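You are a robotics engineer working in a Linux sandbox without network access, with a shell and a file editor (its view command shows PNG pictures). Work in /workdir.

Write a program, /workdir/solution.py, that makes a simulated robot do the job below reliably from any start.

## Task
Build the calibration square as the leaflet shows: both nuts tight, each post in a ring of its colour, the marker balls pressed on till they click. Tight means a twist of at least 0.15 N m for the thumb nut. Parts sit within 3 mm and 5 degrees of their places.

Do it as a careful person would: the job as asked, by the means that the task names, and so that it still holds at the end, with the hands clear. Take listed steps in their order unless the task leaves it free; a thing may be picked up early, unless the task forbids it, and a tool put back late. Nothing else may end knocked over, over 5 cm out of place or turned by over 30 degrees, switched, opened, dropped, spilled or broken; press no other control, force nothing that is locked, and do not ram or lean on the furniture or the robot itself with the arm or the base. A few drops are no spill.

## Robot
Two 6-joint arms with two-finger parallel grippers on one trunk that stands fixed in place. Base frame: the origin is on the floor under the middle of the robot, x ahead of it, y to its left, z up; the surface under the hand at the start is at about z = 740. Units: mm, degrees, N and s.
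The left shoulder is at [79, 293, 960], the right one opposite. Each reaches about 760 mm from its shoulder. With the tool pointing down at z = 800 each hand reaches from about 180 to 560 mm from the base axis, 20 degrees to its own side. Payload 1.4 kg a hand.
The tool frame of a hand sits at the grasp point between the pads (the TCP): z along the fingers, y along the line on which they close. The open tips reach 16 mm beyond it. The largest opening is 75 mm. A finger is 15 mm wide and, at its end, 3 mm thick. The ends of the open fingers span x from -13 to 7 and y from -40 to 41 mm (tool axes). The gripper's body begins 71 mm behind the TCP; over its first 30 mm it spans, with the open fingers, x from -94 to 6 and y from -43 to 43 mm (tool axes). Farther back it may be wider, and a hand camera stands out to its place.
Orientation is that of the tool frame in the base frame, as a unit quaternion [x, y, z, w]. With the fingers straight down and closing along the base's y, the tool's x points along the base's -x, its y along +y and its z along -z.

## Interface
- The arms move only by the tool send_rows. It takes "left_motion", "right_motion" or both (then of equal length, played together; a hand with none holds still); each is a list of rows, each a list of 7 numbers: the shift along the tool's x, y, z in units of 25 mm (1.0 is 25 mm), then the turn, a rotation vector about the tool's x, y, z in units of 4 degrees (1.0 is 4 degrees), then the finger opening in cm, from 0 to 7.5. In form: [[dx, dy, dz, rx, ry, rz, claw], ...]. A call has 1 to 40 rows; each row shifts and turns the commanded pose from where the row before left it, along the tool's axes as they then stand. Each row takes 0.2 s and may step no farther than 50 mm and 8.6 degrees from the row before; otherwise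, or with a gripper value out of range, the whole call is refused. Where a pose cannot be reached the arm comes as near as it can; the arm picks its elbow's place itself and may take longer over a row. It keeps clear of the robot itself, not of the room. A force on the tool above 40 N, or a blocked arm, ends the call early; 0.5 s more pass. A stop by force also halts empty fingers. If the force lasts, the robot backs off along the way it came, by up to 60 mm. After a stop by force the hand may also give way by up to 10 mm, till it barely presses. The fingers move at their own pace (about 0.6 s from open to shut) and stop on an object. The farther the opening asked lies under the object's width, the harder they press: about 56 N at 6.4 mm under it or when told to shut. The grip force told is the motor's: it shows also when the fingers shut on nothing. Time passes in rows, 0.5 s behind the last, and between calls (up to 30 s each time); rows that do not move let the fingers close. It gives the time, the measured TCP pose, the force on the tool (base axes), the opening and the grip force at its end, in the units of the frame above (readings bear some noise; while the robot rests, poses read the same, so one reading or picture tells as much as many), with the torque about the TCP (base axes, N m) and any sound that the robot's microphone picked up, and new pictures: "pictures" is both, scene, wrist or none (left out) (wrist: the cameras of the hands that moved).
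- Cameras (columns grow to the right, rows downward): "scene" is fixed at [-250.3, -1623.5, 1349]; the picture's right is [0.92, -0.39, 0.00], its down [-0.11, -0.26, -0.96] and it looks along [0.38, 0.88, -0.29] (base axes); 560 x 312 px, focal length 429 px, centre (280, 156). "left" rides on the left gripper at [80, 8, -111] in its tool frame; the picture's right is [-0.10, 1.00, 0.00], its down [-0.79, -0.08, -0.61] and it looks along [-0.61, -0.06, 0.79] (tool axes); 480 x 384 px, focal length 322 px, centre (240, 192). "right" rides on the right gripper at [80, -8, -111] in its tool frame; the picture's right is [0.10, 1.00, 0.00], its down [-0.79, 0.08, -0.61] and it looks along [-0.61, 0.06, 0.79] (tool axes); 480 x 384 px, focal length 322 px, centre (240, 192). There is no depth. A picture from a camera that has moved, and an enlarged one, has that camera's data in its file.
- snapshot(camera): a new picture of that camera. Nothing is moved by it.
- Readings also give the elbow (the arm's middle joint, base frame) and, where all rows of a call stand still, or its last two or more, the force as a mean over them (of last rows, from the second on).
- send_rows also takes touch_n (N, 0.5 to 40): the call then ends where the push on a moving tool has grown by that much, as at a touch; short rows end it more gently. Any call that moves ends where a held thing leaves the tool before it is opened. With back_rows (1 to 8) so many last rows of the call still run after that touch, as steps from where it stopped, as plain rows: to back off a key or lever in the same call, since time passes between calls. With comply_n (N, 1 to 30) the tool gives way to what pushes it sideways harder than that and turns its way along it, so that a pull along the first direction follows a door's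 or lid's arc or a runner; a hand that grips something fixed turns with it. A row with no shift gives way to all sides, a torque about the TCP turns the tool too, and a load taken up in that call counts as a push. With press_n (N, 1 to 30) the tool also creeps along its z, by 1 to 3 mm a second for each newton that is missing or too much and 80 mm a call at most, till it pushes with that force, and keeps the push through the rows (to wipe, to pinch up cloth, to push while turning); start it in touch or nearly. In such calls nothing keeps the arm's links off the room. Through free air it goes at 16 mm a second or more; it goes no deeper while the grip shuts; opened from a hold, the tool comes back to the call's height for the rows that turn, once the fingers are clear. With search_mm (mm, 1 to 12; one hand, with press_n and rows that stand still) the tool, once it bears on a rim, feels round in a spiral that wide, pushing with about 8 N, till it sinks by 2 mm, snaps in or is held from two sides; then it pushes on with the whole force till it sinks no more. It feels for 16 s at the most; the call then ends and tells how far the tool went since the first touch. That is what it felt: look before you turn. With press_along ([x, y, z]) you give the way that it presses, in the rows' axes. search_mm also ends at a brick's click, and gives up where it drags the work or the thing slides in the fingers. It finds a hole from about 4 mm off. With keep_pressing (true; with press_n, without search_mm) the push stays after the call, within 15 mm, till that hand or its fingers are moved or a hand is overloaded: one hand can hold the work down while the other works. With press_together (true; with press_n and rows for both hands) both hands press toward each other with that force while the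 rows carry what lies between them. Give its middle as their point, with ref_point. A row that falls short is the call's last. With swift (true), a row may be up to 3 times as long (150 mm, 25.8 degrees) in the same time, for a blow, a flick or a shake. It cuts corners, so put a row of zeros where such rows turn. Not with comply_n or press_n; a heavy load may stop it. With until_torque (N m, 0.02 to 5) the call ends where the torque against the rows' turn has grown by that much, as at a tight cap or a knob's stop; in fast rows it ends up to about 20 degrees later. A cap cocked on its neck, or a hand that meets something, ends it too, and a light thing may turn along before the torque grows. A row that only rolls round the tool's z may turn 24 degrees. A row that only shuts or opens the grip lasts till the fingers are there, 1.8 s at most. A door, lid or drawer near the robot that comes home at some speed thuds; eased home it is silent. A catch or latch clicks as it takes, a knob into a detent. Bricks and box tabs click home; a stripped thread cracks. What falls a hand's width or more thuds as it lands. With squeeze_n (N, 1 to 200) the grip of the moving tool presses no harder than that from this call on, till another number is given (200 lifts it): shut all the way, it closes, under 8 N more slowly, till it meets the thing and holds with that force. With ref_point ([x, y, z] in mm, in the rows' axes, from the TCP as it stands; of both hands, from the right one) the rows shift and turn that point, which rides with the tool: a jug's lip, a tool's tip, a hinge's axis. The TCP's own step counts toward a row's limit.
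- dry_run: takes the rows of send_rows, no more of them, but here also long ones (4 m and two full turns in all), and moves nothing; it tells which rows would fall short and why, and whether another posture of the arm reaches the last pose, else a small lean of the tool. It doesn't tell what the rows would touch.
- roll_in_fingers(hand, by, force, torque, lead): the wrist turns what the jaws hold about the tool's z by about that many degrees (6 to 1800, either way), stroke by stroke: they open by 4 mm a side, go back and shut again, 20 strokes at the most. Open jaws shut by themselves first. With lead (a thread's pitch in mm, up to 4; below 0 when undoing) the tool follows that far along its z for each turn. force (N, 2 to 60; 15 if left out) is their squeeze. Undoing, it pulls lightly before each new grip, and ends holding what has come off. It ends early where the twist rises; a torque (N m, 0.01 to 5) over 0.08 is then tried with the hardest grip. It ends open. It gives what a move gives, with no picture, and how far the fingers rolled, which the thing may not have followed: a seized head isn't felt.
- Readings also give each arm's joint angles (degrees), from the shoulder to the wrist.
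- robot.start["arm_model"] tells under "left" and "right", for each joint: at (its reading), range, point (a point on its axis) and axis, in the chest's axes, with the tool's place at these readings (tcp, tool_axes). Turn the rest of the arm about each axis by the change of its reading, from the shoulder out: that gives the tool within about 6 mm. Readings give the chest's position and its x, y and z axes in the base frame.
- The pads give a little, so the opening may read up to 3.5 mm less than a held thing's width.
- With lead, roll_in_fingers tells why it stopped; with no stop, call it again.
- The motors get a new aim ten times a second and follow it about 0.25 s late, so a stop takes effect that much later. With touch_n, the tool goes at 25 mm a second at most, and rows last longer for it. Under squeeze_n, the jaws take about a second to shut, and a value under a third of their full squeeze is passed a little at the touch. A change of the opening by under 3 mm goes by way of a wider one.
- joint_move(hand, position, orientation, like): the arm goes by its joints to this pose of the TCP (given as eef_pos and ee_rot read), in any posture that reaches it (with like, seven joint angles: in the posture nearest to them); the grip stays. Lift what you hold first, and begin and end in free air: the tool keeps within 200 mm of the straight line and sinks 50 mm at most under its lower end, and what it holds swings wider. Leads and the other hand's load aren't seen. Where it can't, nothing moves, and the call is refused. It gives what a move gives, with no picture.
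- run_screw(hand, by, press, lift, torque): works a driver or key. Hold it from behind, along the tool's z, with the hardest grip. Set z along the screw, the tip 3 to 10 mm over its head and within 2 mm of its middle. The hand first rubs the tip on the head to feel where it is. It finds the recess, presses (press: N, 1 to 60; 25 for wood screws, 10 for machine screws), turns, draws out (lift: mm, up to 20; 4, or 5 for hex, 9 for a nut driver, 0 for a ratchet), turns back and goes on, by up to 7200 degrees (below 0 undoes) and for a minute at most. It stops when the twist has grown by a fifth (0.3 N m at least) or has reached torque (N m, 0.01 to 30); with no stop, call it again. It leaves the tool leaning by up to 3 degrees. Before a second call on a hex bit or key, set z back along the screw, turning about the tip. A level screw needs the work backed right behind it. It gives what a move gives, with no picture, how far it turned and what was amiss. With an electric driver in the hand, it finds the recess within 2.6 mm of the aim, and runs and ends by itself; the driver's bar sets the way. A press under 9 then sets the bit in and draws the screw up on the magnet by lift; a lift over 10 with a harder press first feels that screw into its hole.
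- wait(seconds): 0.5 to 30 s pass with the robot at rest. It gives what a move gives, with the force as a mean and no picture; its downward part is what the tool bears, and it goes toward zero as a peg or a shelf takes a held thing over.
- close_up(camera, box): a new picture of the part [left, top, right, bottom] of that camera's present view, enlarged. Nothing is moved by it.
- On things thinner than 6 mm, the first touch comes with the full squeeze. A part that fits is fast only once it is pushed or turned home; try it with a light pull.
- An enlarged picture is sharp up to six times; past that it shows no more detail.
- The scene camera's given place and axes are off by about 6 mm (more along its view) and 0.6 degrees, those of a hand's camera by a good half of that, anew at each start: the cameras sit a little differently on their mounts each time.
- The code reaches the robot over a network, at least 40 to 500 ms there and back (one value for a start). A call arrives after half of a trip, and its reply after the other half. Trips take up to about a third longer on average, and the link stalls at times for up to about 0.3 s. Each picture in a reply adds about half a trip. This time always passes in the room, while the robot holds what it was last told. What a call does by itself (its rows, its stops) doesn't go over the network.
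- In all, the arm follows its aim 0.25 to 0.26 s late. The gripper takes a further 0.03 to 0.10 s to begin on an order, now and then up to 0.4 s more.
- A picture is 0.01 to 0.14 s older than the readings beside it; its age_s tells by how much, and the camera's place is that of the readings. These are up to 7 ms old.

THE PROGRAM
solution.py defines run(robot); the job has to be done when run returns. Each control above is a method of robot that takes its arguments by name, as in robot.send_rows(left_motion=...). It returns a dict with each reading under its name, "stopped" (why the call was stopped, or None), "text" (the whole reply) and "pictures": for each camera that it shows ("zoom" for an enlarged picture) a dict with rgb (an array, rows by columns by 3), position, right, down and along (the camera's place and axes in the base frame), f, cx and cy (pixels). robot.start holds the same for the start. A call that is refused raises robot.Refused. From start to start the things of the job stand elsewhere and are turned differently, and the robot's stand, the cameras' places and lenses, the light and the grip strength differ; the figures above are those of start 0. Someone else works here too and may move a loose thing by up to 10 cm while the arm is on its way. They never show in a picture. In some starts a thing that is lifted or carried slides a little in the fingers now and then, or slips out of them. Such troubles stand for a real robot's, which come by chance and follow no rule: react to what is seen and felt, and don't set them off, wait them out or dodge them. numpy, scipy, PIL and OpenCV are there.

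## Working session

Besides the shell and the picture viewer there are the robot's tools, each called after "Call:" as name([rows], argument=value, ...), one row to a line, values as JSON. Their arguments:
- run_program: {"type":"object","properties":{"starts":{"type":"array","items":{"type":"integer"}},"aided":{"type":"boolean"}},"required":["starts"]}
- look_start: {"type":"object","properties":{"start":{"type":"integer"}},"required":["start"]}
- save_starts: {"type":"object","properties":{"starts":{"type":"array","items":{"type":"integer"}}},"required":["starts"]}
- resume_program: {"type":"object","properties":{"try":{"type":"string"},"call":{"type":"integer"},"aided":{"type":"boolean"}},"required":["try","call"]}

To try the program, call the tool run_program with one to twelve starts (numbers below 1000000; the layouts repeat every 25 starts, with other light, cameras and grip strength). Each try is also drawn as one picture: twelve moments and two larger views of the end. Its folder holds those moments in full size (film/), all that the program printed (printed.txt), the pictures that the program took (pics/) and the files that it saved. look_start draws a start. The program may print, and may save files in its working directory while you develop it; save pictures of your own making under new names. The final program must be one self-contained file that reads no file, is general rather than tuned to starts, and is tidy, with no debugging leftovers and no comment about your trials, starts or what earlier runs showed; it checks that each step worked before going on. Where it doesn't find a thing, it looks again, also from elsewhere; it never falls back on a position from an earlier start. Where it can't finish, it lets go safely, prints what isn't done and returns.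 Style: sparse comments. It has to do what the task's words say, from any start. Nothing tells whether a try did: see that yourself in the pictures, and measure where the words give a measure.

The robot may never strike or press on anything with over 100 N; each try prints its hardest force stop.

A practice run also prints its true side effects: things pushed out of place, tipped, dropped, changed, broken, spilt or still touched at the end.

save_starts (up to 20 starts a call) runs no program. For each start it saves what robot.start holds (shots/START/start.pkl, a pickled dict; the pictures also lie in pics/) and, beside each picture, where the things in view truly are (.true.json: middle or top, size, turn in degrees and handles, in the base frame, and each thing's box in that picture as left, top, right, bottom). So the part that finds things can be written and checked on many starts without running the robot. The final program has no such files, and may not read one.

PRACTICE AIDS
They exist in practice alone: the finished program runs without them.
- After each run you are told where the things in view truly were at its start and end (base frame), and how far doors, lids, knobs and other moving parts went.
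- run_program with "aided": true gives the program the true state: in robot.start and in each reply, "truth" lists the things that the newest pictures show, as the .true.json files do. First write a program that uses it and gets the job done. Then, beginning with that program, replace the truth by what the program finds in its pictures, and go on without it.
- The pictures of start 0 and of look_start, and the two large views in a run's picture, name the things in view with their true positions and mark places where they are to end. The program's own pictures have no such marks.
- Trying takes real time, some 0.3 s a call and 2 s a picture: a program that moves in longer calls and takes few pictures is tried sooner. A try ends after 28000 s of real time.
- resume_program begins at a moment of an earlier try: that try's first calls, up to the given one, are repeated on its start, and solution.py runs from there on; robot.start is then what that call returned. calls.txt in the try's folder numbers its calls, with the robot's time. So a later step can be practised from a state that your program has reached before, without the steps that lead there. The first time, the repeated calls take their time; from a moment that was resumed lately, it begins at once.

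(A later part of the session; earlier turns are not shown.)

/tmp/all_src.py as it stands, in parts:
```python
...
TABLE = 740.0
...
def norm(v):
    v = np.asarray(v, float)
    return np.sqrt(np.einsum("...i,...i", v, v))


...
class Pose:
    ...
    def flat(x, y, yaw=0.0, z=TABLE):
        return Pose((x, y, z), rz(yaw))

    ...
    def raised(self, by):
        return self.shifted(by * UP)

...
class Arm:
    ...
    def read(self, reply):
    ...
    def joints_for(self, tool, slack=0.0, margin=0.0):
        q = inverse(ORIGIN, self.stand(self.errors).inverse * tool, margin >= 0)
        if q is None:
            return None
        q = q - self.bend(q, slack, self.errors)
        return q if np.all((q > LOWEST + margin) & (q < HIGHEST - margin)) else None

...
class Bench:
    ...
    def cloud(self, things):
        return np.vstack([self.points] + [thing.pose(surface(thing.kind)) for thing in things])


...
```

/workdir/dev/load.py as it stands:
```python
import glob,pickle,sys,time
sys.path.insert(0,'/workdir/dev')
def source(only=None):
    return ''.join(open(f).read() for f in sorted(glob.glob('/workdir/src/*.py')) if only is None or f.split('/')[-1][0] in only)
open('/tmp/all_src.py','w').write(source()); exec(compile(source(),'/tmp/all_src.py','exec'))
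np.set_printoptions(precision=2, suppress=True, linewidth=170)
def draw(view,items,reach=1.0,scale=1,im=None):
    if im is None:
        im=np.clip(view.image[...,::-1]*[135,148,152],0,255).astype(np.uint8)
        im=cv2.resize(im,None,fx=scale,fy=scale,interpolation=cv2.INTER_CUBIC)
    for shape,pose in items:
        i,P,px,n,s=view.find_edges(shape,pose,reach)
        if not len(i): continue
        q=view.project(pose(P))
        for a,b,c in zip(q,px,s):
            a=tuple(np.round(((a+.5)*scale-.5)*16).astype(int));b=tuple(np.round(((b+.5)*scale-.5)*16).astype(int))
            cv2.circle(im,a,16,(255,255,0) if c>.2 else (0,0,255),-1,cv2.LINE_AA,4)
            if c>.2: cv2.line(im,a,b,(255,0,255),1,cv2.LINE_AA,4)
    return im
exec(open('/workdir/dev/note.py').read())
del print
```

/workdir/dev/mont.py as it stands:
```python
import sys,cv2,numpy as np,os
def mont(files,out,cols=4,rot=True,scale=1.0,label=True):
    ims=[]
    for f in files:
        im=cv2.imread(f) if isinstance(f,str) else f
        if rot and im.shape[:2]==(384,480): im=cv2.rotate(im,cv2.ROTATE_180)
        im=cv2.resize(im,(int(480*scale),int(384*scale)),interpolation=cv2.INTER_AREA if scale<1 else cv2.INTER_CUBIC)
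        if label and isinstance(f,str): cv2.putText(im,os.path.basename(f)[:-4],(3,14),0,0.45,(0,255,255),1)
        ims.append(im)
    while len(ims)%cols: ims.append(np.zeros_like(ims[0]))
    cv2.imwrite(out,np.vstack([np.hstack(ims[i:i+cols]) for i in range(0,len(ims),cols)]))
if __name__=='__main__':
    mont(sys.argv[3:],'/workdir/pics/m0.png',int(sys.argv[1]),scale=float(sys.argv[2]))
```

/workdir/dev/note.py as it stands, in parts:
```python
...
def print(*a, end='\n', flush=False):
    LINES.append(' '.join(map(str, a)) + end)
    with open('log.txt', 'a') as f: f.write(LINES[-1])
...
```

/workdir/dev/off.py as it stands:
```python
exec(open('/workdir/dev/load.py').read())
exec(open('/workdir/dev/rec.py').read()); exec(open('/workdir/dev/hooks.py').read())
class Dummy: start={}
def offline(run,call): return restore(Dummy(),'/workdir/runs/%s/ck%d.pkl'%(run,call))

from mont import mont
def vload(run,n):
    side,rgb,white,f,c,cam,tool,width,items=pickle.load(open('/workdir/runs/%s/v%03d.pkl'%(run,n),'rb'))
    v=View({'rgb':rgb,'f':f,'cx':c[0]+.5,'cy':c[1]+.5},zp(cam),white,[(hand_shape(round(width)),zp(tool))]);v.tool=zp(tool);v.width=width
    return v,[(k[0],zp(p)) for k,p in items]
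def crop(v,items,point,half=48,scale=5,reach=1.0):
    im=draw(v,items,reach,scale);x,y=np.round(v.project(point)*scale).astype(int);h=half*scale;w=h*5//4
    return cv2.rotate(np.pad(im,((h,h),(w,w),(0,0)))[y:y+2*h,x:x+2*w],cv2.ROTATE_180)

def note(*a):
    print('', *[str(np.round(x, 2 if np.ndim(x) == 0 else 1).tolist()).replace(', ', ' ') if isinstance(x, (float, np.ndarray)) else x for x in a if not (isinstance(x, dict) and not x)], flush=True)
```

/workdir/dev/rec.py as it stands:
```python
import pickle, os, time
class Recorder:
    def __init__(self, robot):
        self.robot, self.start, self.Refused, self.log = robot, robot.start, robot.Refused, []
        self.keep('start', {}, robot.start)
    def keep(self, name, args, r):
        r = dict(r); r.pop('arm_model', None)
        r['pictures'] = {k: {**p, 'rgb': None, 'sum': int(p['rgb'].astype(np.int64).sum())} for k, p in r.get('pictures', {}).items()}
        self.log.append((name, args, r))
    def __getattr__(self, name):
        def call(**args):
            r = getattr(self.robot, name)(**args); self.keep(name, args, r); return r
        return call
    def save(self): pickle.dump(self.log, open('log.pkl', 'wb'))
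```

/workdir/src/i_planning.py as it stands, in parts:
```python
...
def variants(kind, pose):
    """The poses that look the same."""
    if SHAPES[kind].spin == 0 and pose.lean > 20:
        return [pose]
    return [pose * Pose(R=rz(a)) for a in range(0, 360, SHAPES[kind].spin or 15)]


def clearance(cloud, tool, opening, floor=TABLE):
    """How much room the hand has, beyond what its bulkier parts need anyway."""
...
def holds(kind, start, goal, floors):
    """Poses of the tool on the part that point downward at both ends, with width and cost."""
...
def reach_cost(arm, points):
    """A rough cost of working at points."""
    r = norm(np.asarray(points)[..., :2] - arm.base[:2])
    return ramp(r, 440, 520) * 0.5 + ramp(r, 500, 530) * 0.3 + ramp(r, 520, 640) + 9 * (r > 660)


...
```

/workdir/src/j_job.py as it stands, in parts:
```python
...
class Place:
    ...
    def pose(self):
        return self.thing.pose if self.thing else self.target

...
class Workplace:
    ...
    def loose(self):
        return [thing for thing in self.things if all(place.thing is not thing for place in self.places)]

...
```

Call:
run_program(starts=[30,34,38,28,29,26,42,25,27,31])

```text
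start 30: the program ran to its end; ended at 1739 s after 746 calls; force stops 0; side effects: none; picture: runs/043_start30/film.png
truly, at the start (base frame, mm): corner piece middle [314.0, -174.0, 756.0], turned -93.0 degrees; long arm middle [561.0, -32.0, 750.0], turned 89.0 degrees; short arm middle [582.0, 191.0, 750.0], turned -176.0 degrees; spirit level middle [383.0, 25.0, 749.0], turned 34.0 degrees; spirit level middle [497.0, 109.0, 749.0], turned 77.0 degrees; tall gold post middle [550.0, -413.0, 786.0], turned -77.0 degrees; short red post middle [566.0, -543.0, 759.0], turned 169.0 degrees; medium blue post middle [516.0, -467.0, 775.0], turned -77.0 degrees; short red post middle [340.0, -550.0, 759.0], turned -157.0 degrees; medium blue post middle [539.0, -370.0, 775.0], turned -77.0 degrees; tall gold post middle [560.0, -457.0, 786.0], turned -77.0 degrees; thumb nut middle [407.0, 146.0, 747.0], turned -41.0 degrees; thumb nut middle [354.0, -31.0, 747.0], turned 120.0 degrees; marker ball middle [705.0, -360.0, 754.0], turned -13.0 degrees; marker ball middle [456.0, -472.0, 762.0], turned 180.0 degrees; marker ball middle [452.0, -131.0, 754.0], turned 120.0 degrees
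truly, at the end (base frame, mm): corner piece middle [333.0, -137.0, 756.0], turned -63.0 degrees; long arm middle [363.0, -252.0, 750.0], turned -62.0 degrees; short arm middle [399.0, -72.0, 750.0], turned 27.0 degrees; spirit level middle [366.0, -255.0, 762.0], turned -62.0 degrees; spirit level middle [425.0, -59.0, 762.0], turned 28.0 degrees; tall gold post middle [295.0, -125.0, 789.0], turned 69.0 degrees; short red post middle [340.0, -209.0, 768.0], turned -158.0 degrees; medium blue post middle [390.0, -302.0, 777.0], turned 25.0 degrees; short red post middle [414.0, -346.0, 768.0], turned -127.0 degrees; medium blue post middle [380.0, -81.0, 777.0], turned 50.0 degrees; thumb nut middle [320.0, -172.0, 767.0], turned -115.0 degrees; thumb nut middle [342.0, -102.0, 767.0], turned 87.0 degrees; marker ball middle [705.0, -360.0, 754.0], turned -13.0 degrees; marker ball middle [390.0, -302.0, 814.0], turned -162.0 degrees; marker ball middle [340.0, -209.0, 796.0], turned 114.0 degrees; marker ball middle [414.0, -346.0, 796.0], turned 115.0 degrees
moves 20 aside 1 descents 23 | REGRIP [0.8 -0.4 2.0 -0.1 -0.9 -0.3] 0.89 | TROUBLE: the level is not where it should be | REGRIP [0.1 0.2 0.5 0.0 0.1 0.0] 0.91 | TROUBLE: cannot get hold of the ball | TROUBLE: cannot get hold of the ball | TROUBLE: cannot get hold of the ball | TROUBLE: cannot get hold of the ball | TROUBLE: cannot get hold of the ball | TROUBLE: cannot get hold of the ball | TROUBLE: cannot get hold of the ball | TROUBLE: cannot get hold of the ball | TROUBLE: cannot get hold of the ball | RESULT False ['ball not in place']

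start 34: the program ran to its end; ended at 1722 s after 602 calls; force stops 0; side effects: none; picture: runs/043_start34/film.png
truly, at the start (base frame, mm): corner piece middle [294.0, 64.0, 756.0], turned 99.0 degrees; long arm middle [467.0, -74.0, 750.0], turned 24.0 degrees; short arm middle [231.0, 252.0, 750.0], turned -88.0 degrees; spirit level middle [289.0, 390.0, 749.0], turned -103.0 degrees; spirit level middle [386.0, 221.0, 749.0], turned 130.0 degrees; tall gold post middle [507.0, -260.0, 786.0], turned -90.0 degrees; short red post middle [594.0, -242.0, 759.0], turned 168.0 degrees; medium blue post middle [461.0, -305.0, 775.0], turned -90.0 degrees; short red post middle [625.0, -307.0, 759.0], turned -108.0 degrees; medium blue post middle [507.0, -215.0, 775.0], turned -90.0 degrees; tall gold post middle [506.0, -305.0, 786.0], turned -90.0 degrees; thumb nut middle [304.0, 223.0, 747.0], turned -159.0 degrees; thumb nut middle [480.0, 157.0, 747.0], turned -175.0 degrees; marker ball middle [279.0, -116.0, 754.0], turned 154.0 degrees; marker ball middle [557.0, -177.0, 754.0], turned 178.0 degrees; marker ball middle [405.0, -220.0, 762.0], turned 172.0 degrees
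truly, at the end (base frame, mm): corner piece middle [298.0, -12.0, 756.0], turned -31.0 degrees; long arm middle [383.0, -96.0, 750.0], turned -31.0 degrees; short arm middle [319.0, 78.0, 750.0], turned 60.0 degrees; spirit level middle [386.0, -98.0, 762.0], turned 149.0 degrees; spirit level middle [334.0, 103.0, 762.0], turned 60.0 degrees; tall gold post middle [260.0, -22.0, 789.0], turned -109.0 degrees; short red post middle [474.0, -151.0, 768.0], turned 176.0 degrees; medium blue post middle [308.0, 60.0, 777.0], turned -25.0 degrees; short red post middle [341.0, -70.0, 768.0], turned -92.0 degrees; medium blue post middle [431.0, -125.0, 777.0], turned -127.0 degrees; tall gold post middle [359.0, 146.0, 788.0], turned -23.0 degrees; thumb nut middle [287.0, 23.0, 767.0], turned 129.0 degrees; thumb nut middle [305.0, -49.0, 767.0], turned 119.0 degrees; marker ball middle [474.0, -151.0, 796.0], turned 95.0 degrees; marker ball middle [341.0, -70.0, 796.0], turned -52.0 degrees; marker ball middle [260.0, -22.0, 836.0], turned -139.0 degrees
moves 19 aside 0 descents 19 | REGRIP [-0.0 -0.4 -0.1 0.1 -0.3 0.0] 0.89 | REGRIP [-0.1 -0.3 0.2 0.0 -0.0 0.0] 0.9 | RESULT True []

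start 38: the program ran to its end; ended at 1567 s after 644 calls; force stops 0; side effects: none; picture: runs/043_start38/film.png
truly, at the start (base frame, mm): corner piece middle [277.0, -136.0, 756.0], turned -128.0 degrees; long arm middle [540.0, -71.0, 750.0], turned -75.0 degrees; short arm middle [475.0, 217.0, 750.0], turned -146.0 degrees; spirit level middle [455.0, -25.0, 749.0], turned -66.0 degrees; spirit level middle [416.0, 360.0, 749.0], turned 161.0 degrees; tall gold post middle [534.0, -316.0, 786.0], turned -88.0 degrees; short red post middle [434.0, -164.0, 759.0], turned 176.0 degrees; medium blue post middle [491.0, -362.0, 775.0], turned -88.0 degrees; short red post middle [419.0, -373.0, 767.0], turned 31.0 degrees; medium blue post middle [533.0, -271.0, 775.0], turned -88.0 degrees; tall gold post middle [536.0, -361.0, 786.0], turned -88.0 degrees; thumb nut middle [494.0, 337.0, 747.0], turned 54.0 degrees; thumb nut middle [235.0, 100.0, 747.0], turned 119.0 degrees; marker ball middle [607.0, -297.0, 754.0], turned -159.0 degrees; marker ball middle [399.0, 30.0, 754.0], turned -101.0 degrees; marker ball middle [456.0, -329.0, 762.0], turned -74.0 degrees
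truly, at the end (base frame, mm): corner piece middle [315.0, -37.0, 756.0], turned -16.0 degrees; long arm middle [419.0, -96.0, 750.0], turned -16.0 degrees; short arm middle [313.0, 55.0, 750.0], turned 74.0 degrees; spirit level middle [422.0, -97.0, 762.0], turned 165.0 degrees; spirit level middle [321.0, 83.0, 762.0], turned 74.0 degrees; tall gold post middle [334.0, 131.0, 788.0], turned -25.0 degrees; short red post middle [372.0, -82.0, 768.0], turned -175.0 degrees; medium blue post middle [474.0, -111.0, 777.0], turned -110.0 degrees; short red post middle [521.0, -125.0, 768.0], turned 156.0 degrees; medium blue post middle [307.0, 35.0, 777.0], turned -124.0 degrees; tall gold post middle [281.0, -56.0, 789.0], turned 66.0 degrees; thumb nut middle [295.0, -6.0, 767.0], turned -16.0 degrees; thumb nut middle [331.0, -70.0, 767.0], turned 61.0 degrees; marker ball middle [281.0, -56.0, 836.0], turned -122.0 degrees; marker ball middle [307.0, 35.0, 814.0], turned -102.0 degrees; marker ball middle [474.0, -111.0, 814.0], turned 38.0 degrees
moves 20 aside 0 descents 21 | TROUBLE: stopped in row 10 (left hand): the held thing left the tool; the commanded pose is now the measured o | RESULT True []

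start 28: the program ran to its end; ended at 1461 s after 647 calls; force stops 0; side effects: none; picture: runs/043_start28/film.png
truly, at the start (base frame, mm): corner piece middle [308.0, 61.0, 756.0], turned -170.0 degrees; long arm middle [436.0, 38.0, 750.0], turned -108.0 degrees; short arm middle [339.0, 224.0, 750.0], turned 4.0 degrees; spirit level middle [329.0, 278.0, 749.0], turned -14.0 degrees; spirit level middle [356.0, 363.0, 749.0], turned -163.0 degrees; tall gold post middle [526.0, -263.0, 786.0], turned -89.0 degrees; short red post middle [222.0, -136.0, 759.0], turned -112.0 degrees; medium blue post middle [482.0, -309.0, 775.0], turned -89.0 degrees; short red post middle [635.0, -344.0, 759.0], turned 61.0 degrees; medium blue post middle [525.0, -218.0, 775.0], turned -89.0 degrees; tall gold post middle [527.0, -308.0, 786.0], turned -89.0 degrees; thumb nut middle [220.0, 346.0, 747.0], turned -167.0 degrees; thumb nut middle [533.0, 159.0, 747.0], turned 14.0 degrees; marker ball middle [545.0, -104.0, 754.0], turned -56.0 degrees; marker ball middle [600.0, -253.0, 754.0], turned 138.0 degrees; marker ball middle [496.0, -143.0, 754.0], turned 41.0 degrees
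truly, at the end (base frame, mm): corner piece middle [302.0, -27.0, 756.0], turned -91.0 degrees; long arm middle [273.0, -142.0, 750.0], turned -90.0 degrees; short arm middle [390.0, 0.0, 750.0], turned -1.0 degrees; spirit level middle [274.0, -145.0, 762.0], turned -90.0 degrees; spirit level middle [420.0, 0.0, 762.0], turned 179.0 degrees; tall gold post middle [274.0, 2.0, 789.0], turned -130.0 degrees; medium blue post middle [273.0, -198.0, 777.0], turned -46.0 degrees; medium blue post middle [370.0, 1.0, 777.0], turned -144.0 degrees; tall gold post middle [470.0, -1.0, 788.0], turned -57.0 degrees; thumb nut middle [326.0, 1.0, 767.0], turned 149.0 degrees; thumb nut middle [273.0, -50.0, 767.0], turned -18.0 degrees; marker ball middle [370.0, 1.0, 814.0], turned 179.0 degrees; marker ball middle [274.0, -93.0, 796.0], turned 103.0 degrees; marker ball middle [274.0, 2.0, 836.0], turned 34.0 degrees; marker ball middle [470.0, -1.0, 836.0], turned -108.0 degrees; marker ball middle [273.0, -198.0, 814.0], turned 121.0 degrees
moves 19 aside 0 descents 21 | RESULT True []

start 29: the program ran to its end; ended at 1712 s after 702 calls; force stops 0; side effects: none; picture: runs/043_start29/film.png
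truly, at the start (base frame, mm): corner piece middle [377.0, 9.0, 756.0], turned 109.0 degrees; long arm middle [560.0, -12.0, 750.0], turned -109.0 degrees; short arm middle [364.0, 200.0, 750.0], turned -172.0 degrees; spirit level middle [309.0, 116.0, 749.0], turned -121.0 degrees; spirit level middle [532.0, 162.0, 749.0], turned -111.0 degrees; tall gold post middle [592.0, -288.0, 786.0], turned -88.0 degrees; short red post middle [646.0, -377.0, 759.0], turned 97.0 degrees; medium blue post middle [549.0, -335.0, 775.0], turned -88.0 degrees; short red post middle [454.0, -350.0, 767.0], turned -144.0 degrees; medium blue post middle [590.0, -243.0, 775.0], turned -88.0 degrees; tall gold post middle [594.0, -333.0, 786.0], turned -88.0 degrees; thumb nut middle [607.0, 295.0, 747.0], turned 137.0 degrees; thumb nut middle [297.0, 310.0, 747.0], turned -82.0 degrees; marker ball middle [523.0, -403.0, 754.0], turned 61.0 degrees; marker ball middle [349.0, -189.0, 754.0], turned 20.0 degrees; marker ball middle [431.0, -215.0, 751.0], turned 166.0 degrees
truly, at the end (base frame, mm): corner piece middle [309.0, -93.0, 756.0], turned -62.0 degrees; long arm middle [340.0, -208.0, 750.0], turned -61.0 degrees; short arm middle [374.0, -27.0, 750.0], turned 28.0 degrees; spirit level middle [342.0, -211.0, 762.0], turned 118.0 degrees; spirit level middle [400.0, -14.0, 762.0], turned -152.0 degrees; tall gold post middle [272.0, -81.0, 789.0], turned -151.0 degrees; short red post middle [391.0, -301.0, 768.0], turned 119.0 degrees; medium blue post middle [367.0, -257.0, 777.0], turned -150.0 degrees; short red post middle [317.0, -165.0, 768.0], turned -99.0 degrees; medium blue post middle [356.0, -37.0, 777.0], turned -46.0 degrees; tall gold post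 middle [444.0, 11.0, 788.0], turned -41.0 degrees; thumb nut middle [296.0, -128.0, 767.0], turned 59.0 degrees; thumb nut middle [318.0, -58.0, 767.0], turned 179.0 degrees; marker ball middle [391.0, -301.0, 796.0], turned 97.0 degrees; marker ball middle [367.0, -257.0, 814.0], turned 17.0 degrees; marker ball middle [444.0, 11.0, 836.0], turned 119.0 degrees
moves 23 aside 3 descents 24 | REGRIP [-5.7 -0.0 -5.4 0.0 24.5 -0.0] 0.57 | TROUBLE: the corner piece is not where it should be | REGRIP [0.0 -0.0 0.3 -0.0 -0.1 -0.0] 0.85 | REGRIP [0.4 0.1 0.5 -0.0 0.1 0.0] 0.51 | REGRIP [-0.0 -0.1 -0.1 0.0 -0.2 -0.0] 0.77 | RESULT True []

start 26: the program ran to its end; ended at 1691 s after 686 calls; force stops 0; side effects: none; picture: runs/043_start26/film.png
truly, at the start (base frame, mm): corner piece middle [264.0, -315.0, 756.0], turned -108.0 degrees; long arm middle [490.0, -200.0, 750.0], turned -90.0 degrees; short arm middle [325.0, 90.0, 750.0], turned -79.0 degrees; spirit level middle [407.0, 67.0, 749.0], turned -63.0 degrees; spirit level middle [546.0, 158.0, 749.0], turned -19.0 degrees; tall gold post middle [510.0, -414.0, 786.0], turned -88.0 degrees; short red post middle [573.0, -341.0, 759.0], turned -95.0 degrees; medium blue post middle [466.0, -460.0, 775.0], turned -88.0 degrees; short red post middle [414.0, -512.0, 759.0], turned -146.0 degrees; medium blue post middle [509.0, -369.0, 775.0], turned -88.0 degrees; tall gold post middle [511.0, -459.0, 786.0], turned -88.0 degrees; thumb nut middle [534.0, 32.0, 747.0], turned 139.0 degrees; thumb nut middle [312.0, 261.0, 747.0], turned -159.0 degrees; marker ball middle [544.0, -192.0, 754.0], turned 179.0 degrees; marker ball middle [277.0, -474.0, 754.0], turned 100.0 degrees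; marker ball middle [412.0, -205.0, 754.0], turned -35.0 degrees
truly, at the end (base frame, mm): corner piece middle [365.0, -130.0, 756.0], turned 119.0 degrees; long arm middle [333.0, -16.0, 750.0], turned 119.0 degrees; short arm middle [302.0, -197.0, 750.0], turned -151.0 degrees; spirit level middle [276.0, -212.0, 762.0], turned 29.0 degrees; spirit level middle [331.0, -12.0, 762.0], turned -60.0 degrees; tall gold post middle [233.0, -235.0, 788.0], turned 95.0 degrees; medium blue post middle [305.0, 34.0, 777.0], turned -5.0 degrees; short red post middle [281.0, 78.0, 768.0], turned -63.0 degrees; medium blue post middle [320.0, -187.0, 777.0], turned -112.0 degrees; tall gold post middle [403.0, -141.0, 789.0], turned 50.0 degrees; thumb nut middle [358.0, -167.0, 767.0], turned 66.0 degrees; marker ball middle [403.0, -141.0, 836.0], turned 114.0 degrees; marker ball middle [305.0, 34.0, 814.0], turned -162.0 degrees; marker ball middle [233.0, -235.0, 836.0], turned 13.0 degrees; marker ball middle [357.0, -58.0, 796.0], turned -123.0 degrees; marker ball middle [281.0, 78.0, 796.0], turned 140.0 degrees
moves 19 aside 0 descents 19 | REGRIP [-0.9 0.4 0.7 0.3 -0.0 -0.1] 0.91 | TROUBLE: the short arm is not where it should be | TROUBLE: the short arm is not where it should be | TROUBLE: the short arm is not where it should be | REGRIP [-0.1 0.0 -0.0 0.0 -0.7 -0.0] 0.9 | REGRIP [-0.1 0.3 0.5 -0.0 -0.7 -0.0] 0.83 | RESULT True []

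start 42: the program ran to its end; ended at 441 s after 131 calls; force stops 0; side effects: none; picture: runs/043_start42/film.png
truly, at the start (base frame, mm): corner piece middle [531.0, 185.0, 756.0], turned 152.0 degrees; long arm middle [696.0, 16.0, 750.0], turned -96.0 degrees; short arm middle [673.0, 352.0, 750.0], turned -87.0 degrees; spirit level middle [453.0, 352.0, 749.0], turned -53.0 degrees; spirit level middle [420.0, 206.0, 749.0], turned 36.0 degrees; tall gold post middle [537.0, -167.0, 786.0], turned -62.0 degrees; short red post middle [392.0, -366.0, 759.0], turned 136.0 degrees; medium blue post middle [519.0, -228.0, 775.0], turned -62.0 degrees; short red post middle [708.0, -371.0, 759.0], turned 39.0 degrees; medium blue post middle [516.0, -128.0, 775.0], turned -62.0 degrees; tall gold post middle [559.0, -207.0, 786.0], turned -62.0 degrees; thumb nut middle [467.0, 435.0, 747.0], turned -118.0 degrees; thumb nut middle [595.0, 93.0, 747.0], turned -98.0 degrees; marker ball middle [511.0, 94.0, 754.0], turned 83.0 degrees; marker ball middle [656.0, -168.0, 754.0], turned 126.0 degrees; marker ball middle [431.0, 8.0, 754.0], turned -38.0 degrees
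truly, at the end (base frame, mm): corner piece middle [396.0, 133.0, 756.0], turned -90.0 degrees; long arm middle [696.0, 16.0, 750.0], turned -96.0 degrees; short arm middle [484.0, 160.0, 750.0], turned -1.0 degrees; spirit level middle [453.0, 352.0, 749.0], turned -53.0 degrees; spirit level middle [417.0, 241.0, 749.0], turned 0.0 degrees; tall gold post middle [537.0, -167.0, 786.0], turned -62.0 degrees; short red post middle [392.0, -366.0, 759.0], turned 136.0 degrees; medium blue post middle [519.0, -228.0, 775.0], turned -62.0 degrees; short red post middle [708.0, -371.0, 759.0], turned 39.0 degrees; medium blue post middle [516.0, -128.0, 775.0], turned -62.0 degrees; thumb nut middle [467.0, 435.0, 747.0], turned -118.0 degrees; thumb nut middle [595.0, 93.0, 747.0], turned -98.0 degrees; marker ball middle [511.0, 94.0, 754.0], turned 83.0 degrees; marker ball middle [431.0, 8.0, 754.0], turned -38.0 degrees; marker ball middle [476.0, -358.0, 754.0], turned -66.0 degrees; marker ball middle [448.0, -277.0, 762.0], turned -27.0 degrees
moves 6 aside 4 descents 4 | TROUBLE: cannot get hold of the long arm | TROUBLE: cannot get hold of the long arm | TROUBLE: cannot get hold of the long arm | TROUBLE: cannot get hold of the long arm | TROUBLE: cannot get hold of the long arm | TROUBLE: cannot get hold of the long arm | TROUBLE: cannot get hold of the long arm | TROUBLE: cannot get hold of the long arm | TROUBLE: cannot get hold of the long arm | RESULT False ['long arm not in place', 'nut not in place', 'nut not in place', 'level not in place', 'level no

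start 25: the program ran to its end; ended at 2505 s after 865 calls; force stops 0; side effects: none; picture: runs/043_start25/film.png
truly, at the start (base frame, mm): corner piece middle [492.0, 277.0, 756.0], turned 17.0 degrees; long arm middle [500.0, 22.0, 750.0], turned -102.0 degrees; short arm middle [341.0, -32.0, 750.0], turned 16.0 degrees; spirit level middle [265.0, 81.0, 749.0], turned 169.0 degrees; spirit level middle [393.0, 75.0, 749.0], turned 126.0 degrees; tall gold post middle [517.0, -332.0, 786.0], turned -92.0 degrees; short red post middle [277.0, -243.0, 759.0], turned -102.0 degrees; medium blue post middle [471.0, -376.0, 775.0], turned -92.0 degrees; short red post middle [462.0, -218.0, 759.0], turned 11.0 degrees; medium blue post middle [519.0, -287.0, 775.0], turned -92.0 degrees; tall gold post middle [516.0, -377.0, 786.0], turned -92.0 degrees; thumb nut middle [356.0, 304.0, 747.0], turned -133.0 degrees; thumb nut middle [337.0, 100.0, 747.0], turned -24.0 degrees; marker ball middle [342.0, -501.0, 754.0], turned 94.0 degrees; marker ball middle [531.0, -142.0, 754.0], turned 34.0 degrees; marker ball middle [335.0, -135.0, 754.0], turned 72.0 degrees
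truly, at the end (base frame, mm): corner piece middle [305.0, 108.0, 756.0], turned -61.0 degrees; long arm middle [338.0, -7.0, 750.0], turned -60.0 degrees; short arm middle [369.0, 174.0, 750.0], turned 29.0 degrees; spirit level middle [394.0, 188.0, 762.0], turned -151.0 degrees; spirit level middle [340.0, -10.0, 762.0], turned 120.0 degrees; tall gold post middle [298.0, -82.0, 780.0], turned -135.0 degrees; short red post middle [314.0, 35.0, 768.0], turned -67.0 degrees; medium blue post middle [351.0, 164.0, 777.0], turned -17.0 degrees; tall gold post middle [267.0, 118.0, 789.0], turned -23.0 degrees; thumb nut middle [292.0, 73.0, 767.0], turned 129.0 degrees; thumb nut middle [313.0, 144.0, 767.0], turned -57.0 degrees; marker ball middle [342.0, -501.0, 754.0], turned 94.0 degrees; marker ball middle [335.0, -135.0, 754.0], turned 72.0 degrees; marker ball middle [304.0, -189.0, 754.0], turned -112.0 degrees; marker ball middle [493.0, -454.0, 754.0], turned 28.0 degrees; marker ball middle [553.0, -512.0, 754.0], turned -103.0 degrees
moves 16 aside 2 descents 14 | TROUBLE: the long arm is not where it should be | TROUBLE: the gold post is not where it should be | TROUBLE: cannot find a gold post | TROUBLE: cannot find a gold post | TROUBLE: cannot find a gold post | TROUBLE: cannot find a gold post | TROUBLE: cannot find a gold post | TROUBLE: cannot find a gold post | TROUBLE: cannot find a gold post | RESULT False ['gold post not in place', 'ball not in place', 'ball not in place', 'ball not in place', 'ball n

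start 27: the program ran to its end; ended at 1694 s after 686 calls; force stops 0; side effects: none; picture: runs/043_start27/film.png
truly, at the start (base frame, mm): corner piece middle [384.0, -66.0, 756.0], turned -171.0 degrees; long arm middle [565.0, -157.0, 750.0], turned -77.0 degrees; short arm middle [420.0, 51.0, 750.0], turned -160.0 degrees; spirit level middle [556.0, 84.0, 749.0], turned -72.0 degrees; spirit level middle [457.0, 276.0, 749.0], turned 94.0 degrees; tall gold post middle [612.0, -400.0, 786.0], turned -88.0 degrees; short red post middle [609.0, -534.0, 759.0], turned 78.0 degrees; medium blue post middle [569.0, -446.0, 775.0], turned -88.0 degrees; short red post middle [473.0, -166.0, 759.0], turned -55.0 degrees; medium blue post middle [611.0, -355.0, 775.0], turned -88.0 degrees; tall gold post middle [614.0, -445.0, 786.0], turned -88.0 degrees; thumb nut middle [647.0, 228.0, 747.0], turned -35.0 degrees; thumb nut middle [645.0, 132.0, 747.0], turned -46.0 degrees; marker ball middle [359.0, -208.0, 754.0], turned 52.0 degrees; marker ball middle [542.0, -509.0, 754.0], turned -160.0 degrees; marker ball middle [482.0, -296.0, 754.0], turned 106.0 degrees
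truly, at the end (base frame, mm): corner piece middle [347.0, -74.0, 756.0], turned 0.0 degrees; long arm middle [463.0, -101.0, 750.0], turned 0.0 degrees; short arm middle [320.0, 15.0, 750.0], turned 90.0 degrees; spirit level middle [321.0, 44.0, 762.0], turned -90.0 degrees; spirit level middle [467.0, -101.0, 762.0], turned -180.0 degrees; tall gold post middle [320.0, -101.0, 789.0], turned -31.0 degrees; short red post middle [415.0, -100.0, 768.0], turned 127.0 degrees; medium blue post middle [520.0, -101.0, 777.0], turned -77.0 degrees; short red post middle [570.0, -100.0, 768.0], turned -45.0 degrees; medium blue post middle [320.0, -5.0, 777.0], turned 177.0 degrees; tall gold post middle [321.0, 95.0, 788.0], turned -33.0 degrees; thumb nut middle [319.0, -49.0, 767.0], turned -122.0 degrees; thumb nut middle [371.0, -102.0, 767.0], turned -175.0 degrees; marker ball middle [570.0, -100.0, 796.0], turned 57.0 degrees; marker ball middle [320.0, -101.0, 836.0], turned 167.0 degrees; marker ball middle [321.0, 95.0, 836.0], turned -112.0 degrees
moves 21 aside 2 descents 22 | REGRIP [-1.5 -0.2 1.2 0.3 0.3 -0.3] 0.97 | REGRIP [0.7 -0.2 1.7 0.0 -0.4 -0.0] 0.88 | REGRIP [-0.0 -0.3 0.2 0.0 0.5 0.0] 0.92 | RESULT True []

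start 31: the program ran to its end; ended at 1741 s after 660 calls; force stops 0; side effects: none; picture: runs/043_start31/film.png
truly, at the start (base frame, mm): corner piece middle [432.0, -89.0, 756.0], turned -10.0 degrees; long arm middle [509.0, -228.0, 750.0], turned 159.0 degrees; short arm middle [306.0, 145.0, 750.0], turned -104.0 degrees; spirit level middle [406.0, 14.0, 749.0], turned -131.0 degrees; spirit level middle [316.0, -98.0, 749.0], turned 92.0 degrees; tall gold post middle [557.0, -445.0, 786.0], turned -83.0 degrees; short red post middle [469.0, 9.0, 759.0], turned -52.0 degrees; medium blue post middle [518.0, -495.0, 775.0], turned -83.0 degrees; medium blue post middle [552.0, -400.0, 775.0], turned -83.0 degrees; tall gold post middle [563.0, -490.0, 786.0], turned -83.0 degrees; thumb nut middle [537.0, 21.0, 747.0], turned 8.0 degrees; thumb nut middle [518.0, 126.0, 747.0], turned -148.0 degrees; marker ball middle [313.0, -288.0, 754.0], turned 56.0 degrees; marker ball middle [321.0, -225.0, 754.0], turned 87.0 degrees; marker ball middle [663.0, -476.0, 754.0], turned 63.0 degrees; marker ball middle [339.0, -536.0, 754.0], turned 88.0 degrees
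truly, at the end (base frame, mm): corner piece middle [465.0, -279.0, 756.0], turned 105.0 degrees; long arm middle [462.0, -161.0, 750.0], turned 105.0 degrees; short arm middle [387.0, -329.0, 750.0], turned -165.0 degrees; spirit level middle [359.0, -337.0, 762.0], turned -165.0 degrees; spirit level middle [462.0, -157.0, 762.0], turned 105.0 degrees; tall gold post middle [311.0, -350.0, 788.0], turned -59.0 degrees; medium blue post middle [407.0, -324.0, 777.0], turned 22.0 degrees; tall gold post middle [499.0, -299.0, 789.0], turned -86.0 degrees; thumb nut middle [485.0, -249.0, 767.0], turned -32.0 degrees; thumb nut middle [449.0, -313.0, 767.0], turned 142.0 degrees; marker ball middle [435.0, -58.0, 796.0], turned 50.0 degrees; marker ball middle [311.0, -350.0, 836.0], turned 52.0 degrees; marker ball middle [447.0, -106.0, 814.0], turned 88.0 degrees; marker ball middle [475.0, -207.0, 796.0], turned 150.0 degrees; marker ball middle [499.0, -299.0, 836.0], turned -174.0 degrees; marker ball middle [407.0, -324.0, 814.0], turned -14.0 degrees
moves 23 aside 4 descents 24 | REGRIP [0.1 -0.1 0.9 -0.0 0.1 -0.0] 0.9 | RESULT True []
```

```bash
cd /workdir; grep -n "MOVE\|TROUBLE\|found\|doubt" runs/043_start25/log.txt | cut -c1-170 | tail -32; echo; grep -n "gold post" -A12 runs/043_start25/log.txt | cut -c1-200 | tail -62 | head -50
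```

```text
1: found 19
3:[ck28 84s] MOVE level left aside [267.5 84.0 740.0] [300.0 240.0 740.0] 0.27 12.0
10:[v3][ck40 140s] MOVE corner piece left place [477.4 245.0 740.0] [270.0 120.0 740.0] 0.04 0.0
17:[v6][ck53 168s] MOVE short arm left place [232.7 -61.7 740.0] [270.6 119.3 740.0] 0.12 0.0
29:[v9][ck81 228s] MOVE long arm left place [532.8 165.0 740.0] [270.6 119.6 740.0] 0.31 12.0
30:[v10] TROUBLE: the long arm is not where it should be 
31: found long arm [468.6 98.4 740.0] -101.34 0.0 3
32:[ck89 252s] MOVE long arm left place [468.6 98.4 740.0] [270.6 119.6 740.0] 0.08 0.0
40:[v13][ck107 292s] MOVE nut left place [340.4 102.8 740.0] [316.6 146.7 765.5] 0.02 0.0
49:[v16][ck122 322s] MOVE nut left place [358.8 307.5 740.0] [295.5 74.1 765.5] 0.02 0.0
87:0.5,0.5,-0.1(0.88) [ck370 889s] MOVE level left place [396.1 78.2 740.0] [342.3 -6.9 753.0] 0.02 0.0
97:[v22][ck386 921s] MOVE level left place [299.9 239.0 740.0] [397.3 191.1 753.0] 0.07 0.0
106:[v25][ck403 956s] MOVE blue post right place [522.4 -285.2 747.5] [368.2 -53.7 749.0] 0.33 0.0
115:[v28][ck418 991s] MOVE gold post right place [519.0 -375.2 747.5] [271.0 120.5 749.0] 0.46 0.0
124:[v31][ck432 1028s] MOVE red post right place [464.7 -216.3 740.0] [392.0 -96.8 749.0] 0.25 0.0
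133:[v34][ck447 1060s] MOVE blue post right place [474.0 -373.7 747.5] [354.3 166.7 749.0] 0.83 24.0
143:[v37][ck465 1102s] MOVE red post right place [279.9 -240.7 740.0] [315.9 38.5 749.0] 0.26 0.0
152:[v40][ck481 1137s] MOVE gold post right aside [520.6 -330.3 747.5] [300.0 -80.0 740.0] 0.34 0.0
158:[v43] found gold post [301.1 -79.9 740.0] 46.19 0.0 3
159:[ck498 1192s] MOVE gold post left place [301.1 -79.9 740.0] [441.6 216.0 749.0] 0.29 0.0
160:[v44] TROUBLE: the gold post is not where it should be 
161: TROUBLE: cannot find a gold post 
162: TROUBLE: cannot find a gold post 
163: TROUBLE: cannot find a gold post 
164: TROUBLE: cannot find a gold post 
165: TROUBLE: cannot find a gold post 
166: TROUBLE: cannot find a gold post 
167: TROUBLE: cannot find a gold post 

115:[v28][ck418 991s] MOVE gold post right place [519.0 -375.2 747.5] [271.0 120.5 749.0] 0.46 0.0
116-[v29] seen [0.9 0.2 0.1 0.0 -0.0 0.0] 0.77 91
117- closed 11.7 [0.5 -0.7 0.6]
118-[ck423 1008s] grip [-0.2 0.1 0.0 0.0 -0.6 -0.0] 0.88 15
119- flat corner piece [-1.2 0.6 0.1 -0.0 -0.0 -0.7] 0.83 127
120-[v30]   hover 0 [0.4 0.3 0.6]
121- -0.3,0.2,8.4 -0.5,-0.1,2.3 -0.6,0.1,1.9   sunk [-0.0 -0.3 -0.1] [-0.8 -0.1 4.1]
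122- flat corner piece [0.5 0.3 0.1 -0.0 -0.0 0.4] 0.94 89
123: sits gold post [0.0 -0.4 1.7 0.1 0.2 0.0] 0.51 37
124-[v31][ck432 1028s] MOVE red post right place [464.7 -216.3 740.0] [392.0 -96.8 749.0] 0.25 0.0
125-[v32] seen [0.6 0.4 0.0 0.0 0.0 0.0] 0.96 70
126- closed 11.5 [-0.1 0.8 1.4]
127-[ck437 1042s] grip [-0.1 0.1 0.1 -0.0 -0.3 -0.0] 1.0 17
128- flat long arm [0.8 -0.1 -0.2 0.0 -0.0 0.5] 0.86 245
129-[v33]   hover 1 [-0.1 0.6 0.2]
130- 0.4,0.4,8.5 0.2,0.3,2.0 0.5,0.4,0.4   sunk [0.1 -0.0 -0.1] [0.2 -0.2 4.0]
131- flat long arm [0.7 -0.8 0.0 0.1 -0.0 -0.2] 0.88 223
132- sits red post [0.1 0.2 0.6 -0.2 -0.0 0.0] 0.93 25
133-[v34][ck447 1060s] MOVE blue post right place [474.0 -373.7 747.5] [354.3 166.7 749.0] 0.83 24.0
134-[v35] seen [-1.3 0.3 -0.0 -0.0 0.0 0.0] 0.99 100
135- closed 11.5 [0.2 -0.1 1.0]
--
152:[v40][ck481 1137s] MOVE gold post right aside [520.6 -330.3 747.5] [300.0 -80.0 740.0] 0.34 0.0
153-[v41] seen [0.2 -0.8 0.0 -0.0 -0.0 0.0] 0.72 85
154- closed 11.6 [-1.3 0.9 0.7]
155-[ck486 1152s] grip [-0.1 0.2 0.1 0.0 -0.5 0.0] 1.0 19
156-[v42]   hover 0 [-0.4 -0.0 -0.3]
157- left at [1.2 0.4 -0.2 -0.2 -0.2 0.0] 0.4 48
158:[v43] found gold post [301.1 -79.9 740.0] 46.19 0.0 3
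159:[ck498 1192s] MOVE gold post left place [301.1 -79.9 740.0] [441.6 216.0 749.0] 0.29 0.0
160:[v44] TROUBLE: the gold post is not where it should be 
161: TROUBLE: cannot find a gold post 
162: TROUBLE: cannot find a gold post 
163: TROUBLE: cannot find a gold post 
164: TROUBLE: cannot find a gold post 
165: TROUBLE: cannot find a gold post 
166: TROUBLE: cannot find a gold post 
167: TROUBLE: cannot find a gold post 
168:[ck862 2500s] RESULT False ['gold post not in place', 'ball not in place', 'ball not in place', 'ball not in place', 'ball not in place', 'ball not in place', 'ball not in place']
```

```bash
cd /workdir/dev; cat > t1.py <<'E'
exec(open('off.py').read())
import glob,re,time
def last(run): return max(int(re.findall(r'ck(\d+)',f)[0]) for f in glob.glob('/workdir/runs/%s/ck*.pkl'%run))
job,_,_=offline('043_start30',last('043_start30'))
t=job.loose[0];print(t.kind,t.pose.p,t.pose.lean,t.floor)
P=job.bench.points; near=P[norm(P[:,:2]-t.pose.p[:2])<130]
for z in np.unique(near[:,2].round()): s=near[near[:,2].round()==z]; print(z,len(s),s[:,:2].min(0).round(),s[:,:2].max(0).round())
arm=job.arms[1];cloud=job.bench.cloud(job.things)
for hold,w,c in holds('ball',t.pose,Pose.flat(400,-300),(TABLE,TABLE)):
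    for v in variants('ball',t.pose):
        tool=v*hold;q=arm.joints_for(tool,margin=3)
        if q is not None: print(round(180-tool.lean),round(v.yaw),q.round(),arm.joints_for(tool.raised(36),margin=2) is not None,round(clearance(cloud,tool,34),1),reach_cost(arm,tool.p).round(1))
E
python t1.py | cut -c1-150 | head -70
```

```text
ball [ 701.77 -351.45  740.  ] 0.0 740.0
740.0 7 [ 600. -330.] [ 602. -270.]
749.0 7 [ 605. -330.] [ 606. -270.]
757.0 8 [ 610. -330.] [ 611. -260.]
758.0 19 [ 575. -425.] [ 595. -370.]
766.0 8 [ 615. -330.] [ 616. -260.]
775.0 9 [ 620. -330.] [ 621. -250.]
784.0 9 [ 625. -330.] [ 626. -250.]
792.0 9 [ 629. -331.] [ 631. -251.]
801.0 10 [ 634. -331.] [ 636. -241.]
810.0 10 [ 639. -331.] [ 641. -241.]
819.0 10 [ 644. -331.] [ 646. -241.]
827.0 10 [ 649. -331.] [ 651. -241.]
836.0 11 [ 654. -331.] [ 656. -231.]
845.0 11 [ 658. -331.] [ 660. -231.]
854.0 11 [ 663. -331.] [ 665. -231.]
862.0 11 [ 668. -331.] [ 670. -231.]
871.0 11 [ 673. -331.] [ 675. -231.]
880.0 11 [ 678. -332.] [ 680. -232.]
889.0 11 [ 683. -332.] [ 685. -232.]
897.0 11 [ 688. -332.] [ 690. -232.]
906.0 12 [ 692. -332.] [ 695. -222.]
915.0 12 [ 697. -332.] [ 699. -222.]
924.0 12 [ 702. -332.] [ 704. -222.]
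932.0 12 [ 707. -332.] [ 709. -222.]
941.0 12 [ 712. -332.] [ 714. -222.]
950.0 11 [ 717. -332.] [ 719. -232.]
959.0 11 [ 721. -332.] [ 723. -232.]
967.0 11 [ 726. -333.] [ 728. -233.]
976.0 11 [ 731. -333.] [ 733. -233.]
985.0 11 [ 736. -333.] [ 738. -233.]
994.0 11 [ 741. -333.] [ 743. -233.]
1002.0 11 [ 746. -333.] [ 748. -233.]
1011.0 11 [ 751. -333.] [ 753. -233.]
1020.0 10 [ 755. -333.] [ 757. -243.]
1029.0 10 [ 760. -333.] [ 762. -243.]
1037.0 10 [ 765. -333.] [ 767. -243.]
1046.0 10 [ 770. -333.] [ 772. -243.]
1055.0 9 [ 775. -333.] [ 776. -253.]
1064.0 9 [ 780. -334.] [ 781. -254.]
1072.0 9 [ 784. -334.] [ 786. -254.]
1081.0 8 [ 789. -334.] [ 791. -264.]
54 -48 [ 3. 78. 40. 21. 41. 33.] True -23.4 1.8
54 -33 [ 1. 69. 60.  1. 29. 19.] True -23.4 1.8
54 -18 [-2. 65. 69. -8. 15.  6.] True -23.2 1.8
54 -3 [ -5.  65.  71. -11.  -0.  -4.] True -23.1 1.8
54 12 [ -8.  66.  68.  -7. -15. -16.] True -22.4 1.8
54 27 [-11.  70.  58.   3. -28. -28.] True -22.1 1.8
54 42 [-13.  80.  35.  25. -40. -43.] True -21.9 1.8
51 -48 [ 3. 81. 32. 29. 39. 35.] True -23.1 1.8
51 -33 [ 1. 70. 55.  8. 27. 20.] True -22.7 1.8
51 -18 [-2. 67. 64. -1. 14.  7.] True -23.4 1.8
51 -3 [-5. 66. 67. -4.  0. -5.] True -22.9 1.8
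51 12 [ -8.  67.  63.  -1. -14. -16.] True -23.3 1.8
51 27 [-10.  71.  53.  10. -27. -29.] True -17.6 1.8
48 -33 [ 0. 72. 49. 15. 26. 21.] True -23.1 1.8
48 -18 [-2. 68. 59.  5. 13.  7.] True -22.8 1.8
48 -3 [-5. 67. 61.  3.  0. -5.] True -22.6 1.8
48 12 [ -8.  69.  58.   6. -13. -17.] True -22.3 1.8
48 27 [-10.  73.  47.  17. -25. -30.] True -21.5 1.8
45 -33 [-0. 75. 41. 23. 24. 21.] True -22.0 1.8
45 -18 [-2. 70. 52. 13. 12.  8.] True -22.6 1.8
45 -3 [-5. 69. 55. 10.  0. -5.] True -23.5 1.8
45 12 [ -7.  71.  51.  14. -12. -17.] True -22.2 1.8
45 27 [ -9.  77.  39.  25. -24. -31.] True -22.1 1.8
42 -33 [-1. 80. 30. 32. 22. 22.] False -21.1 1.8
42 -18 [-3. 74. 44. 21. 12.  8.] True -20.6 1.8
42 -3 [-5. 72. 47. 18.  0. -5.] True -22.5 1.8
42 12 [ -7.  74.  43.  22. -11. -18.] True -23.4 1.8
39 -18 [-3. 79. 32. 31. 11.  9.] True -20.3 1.8
```

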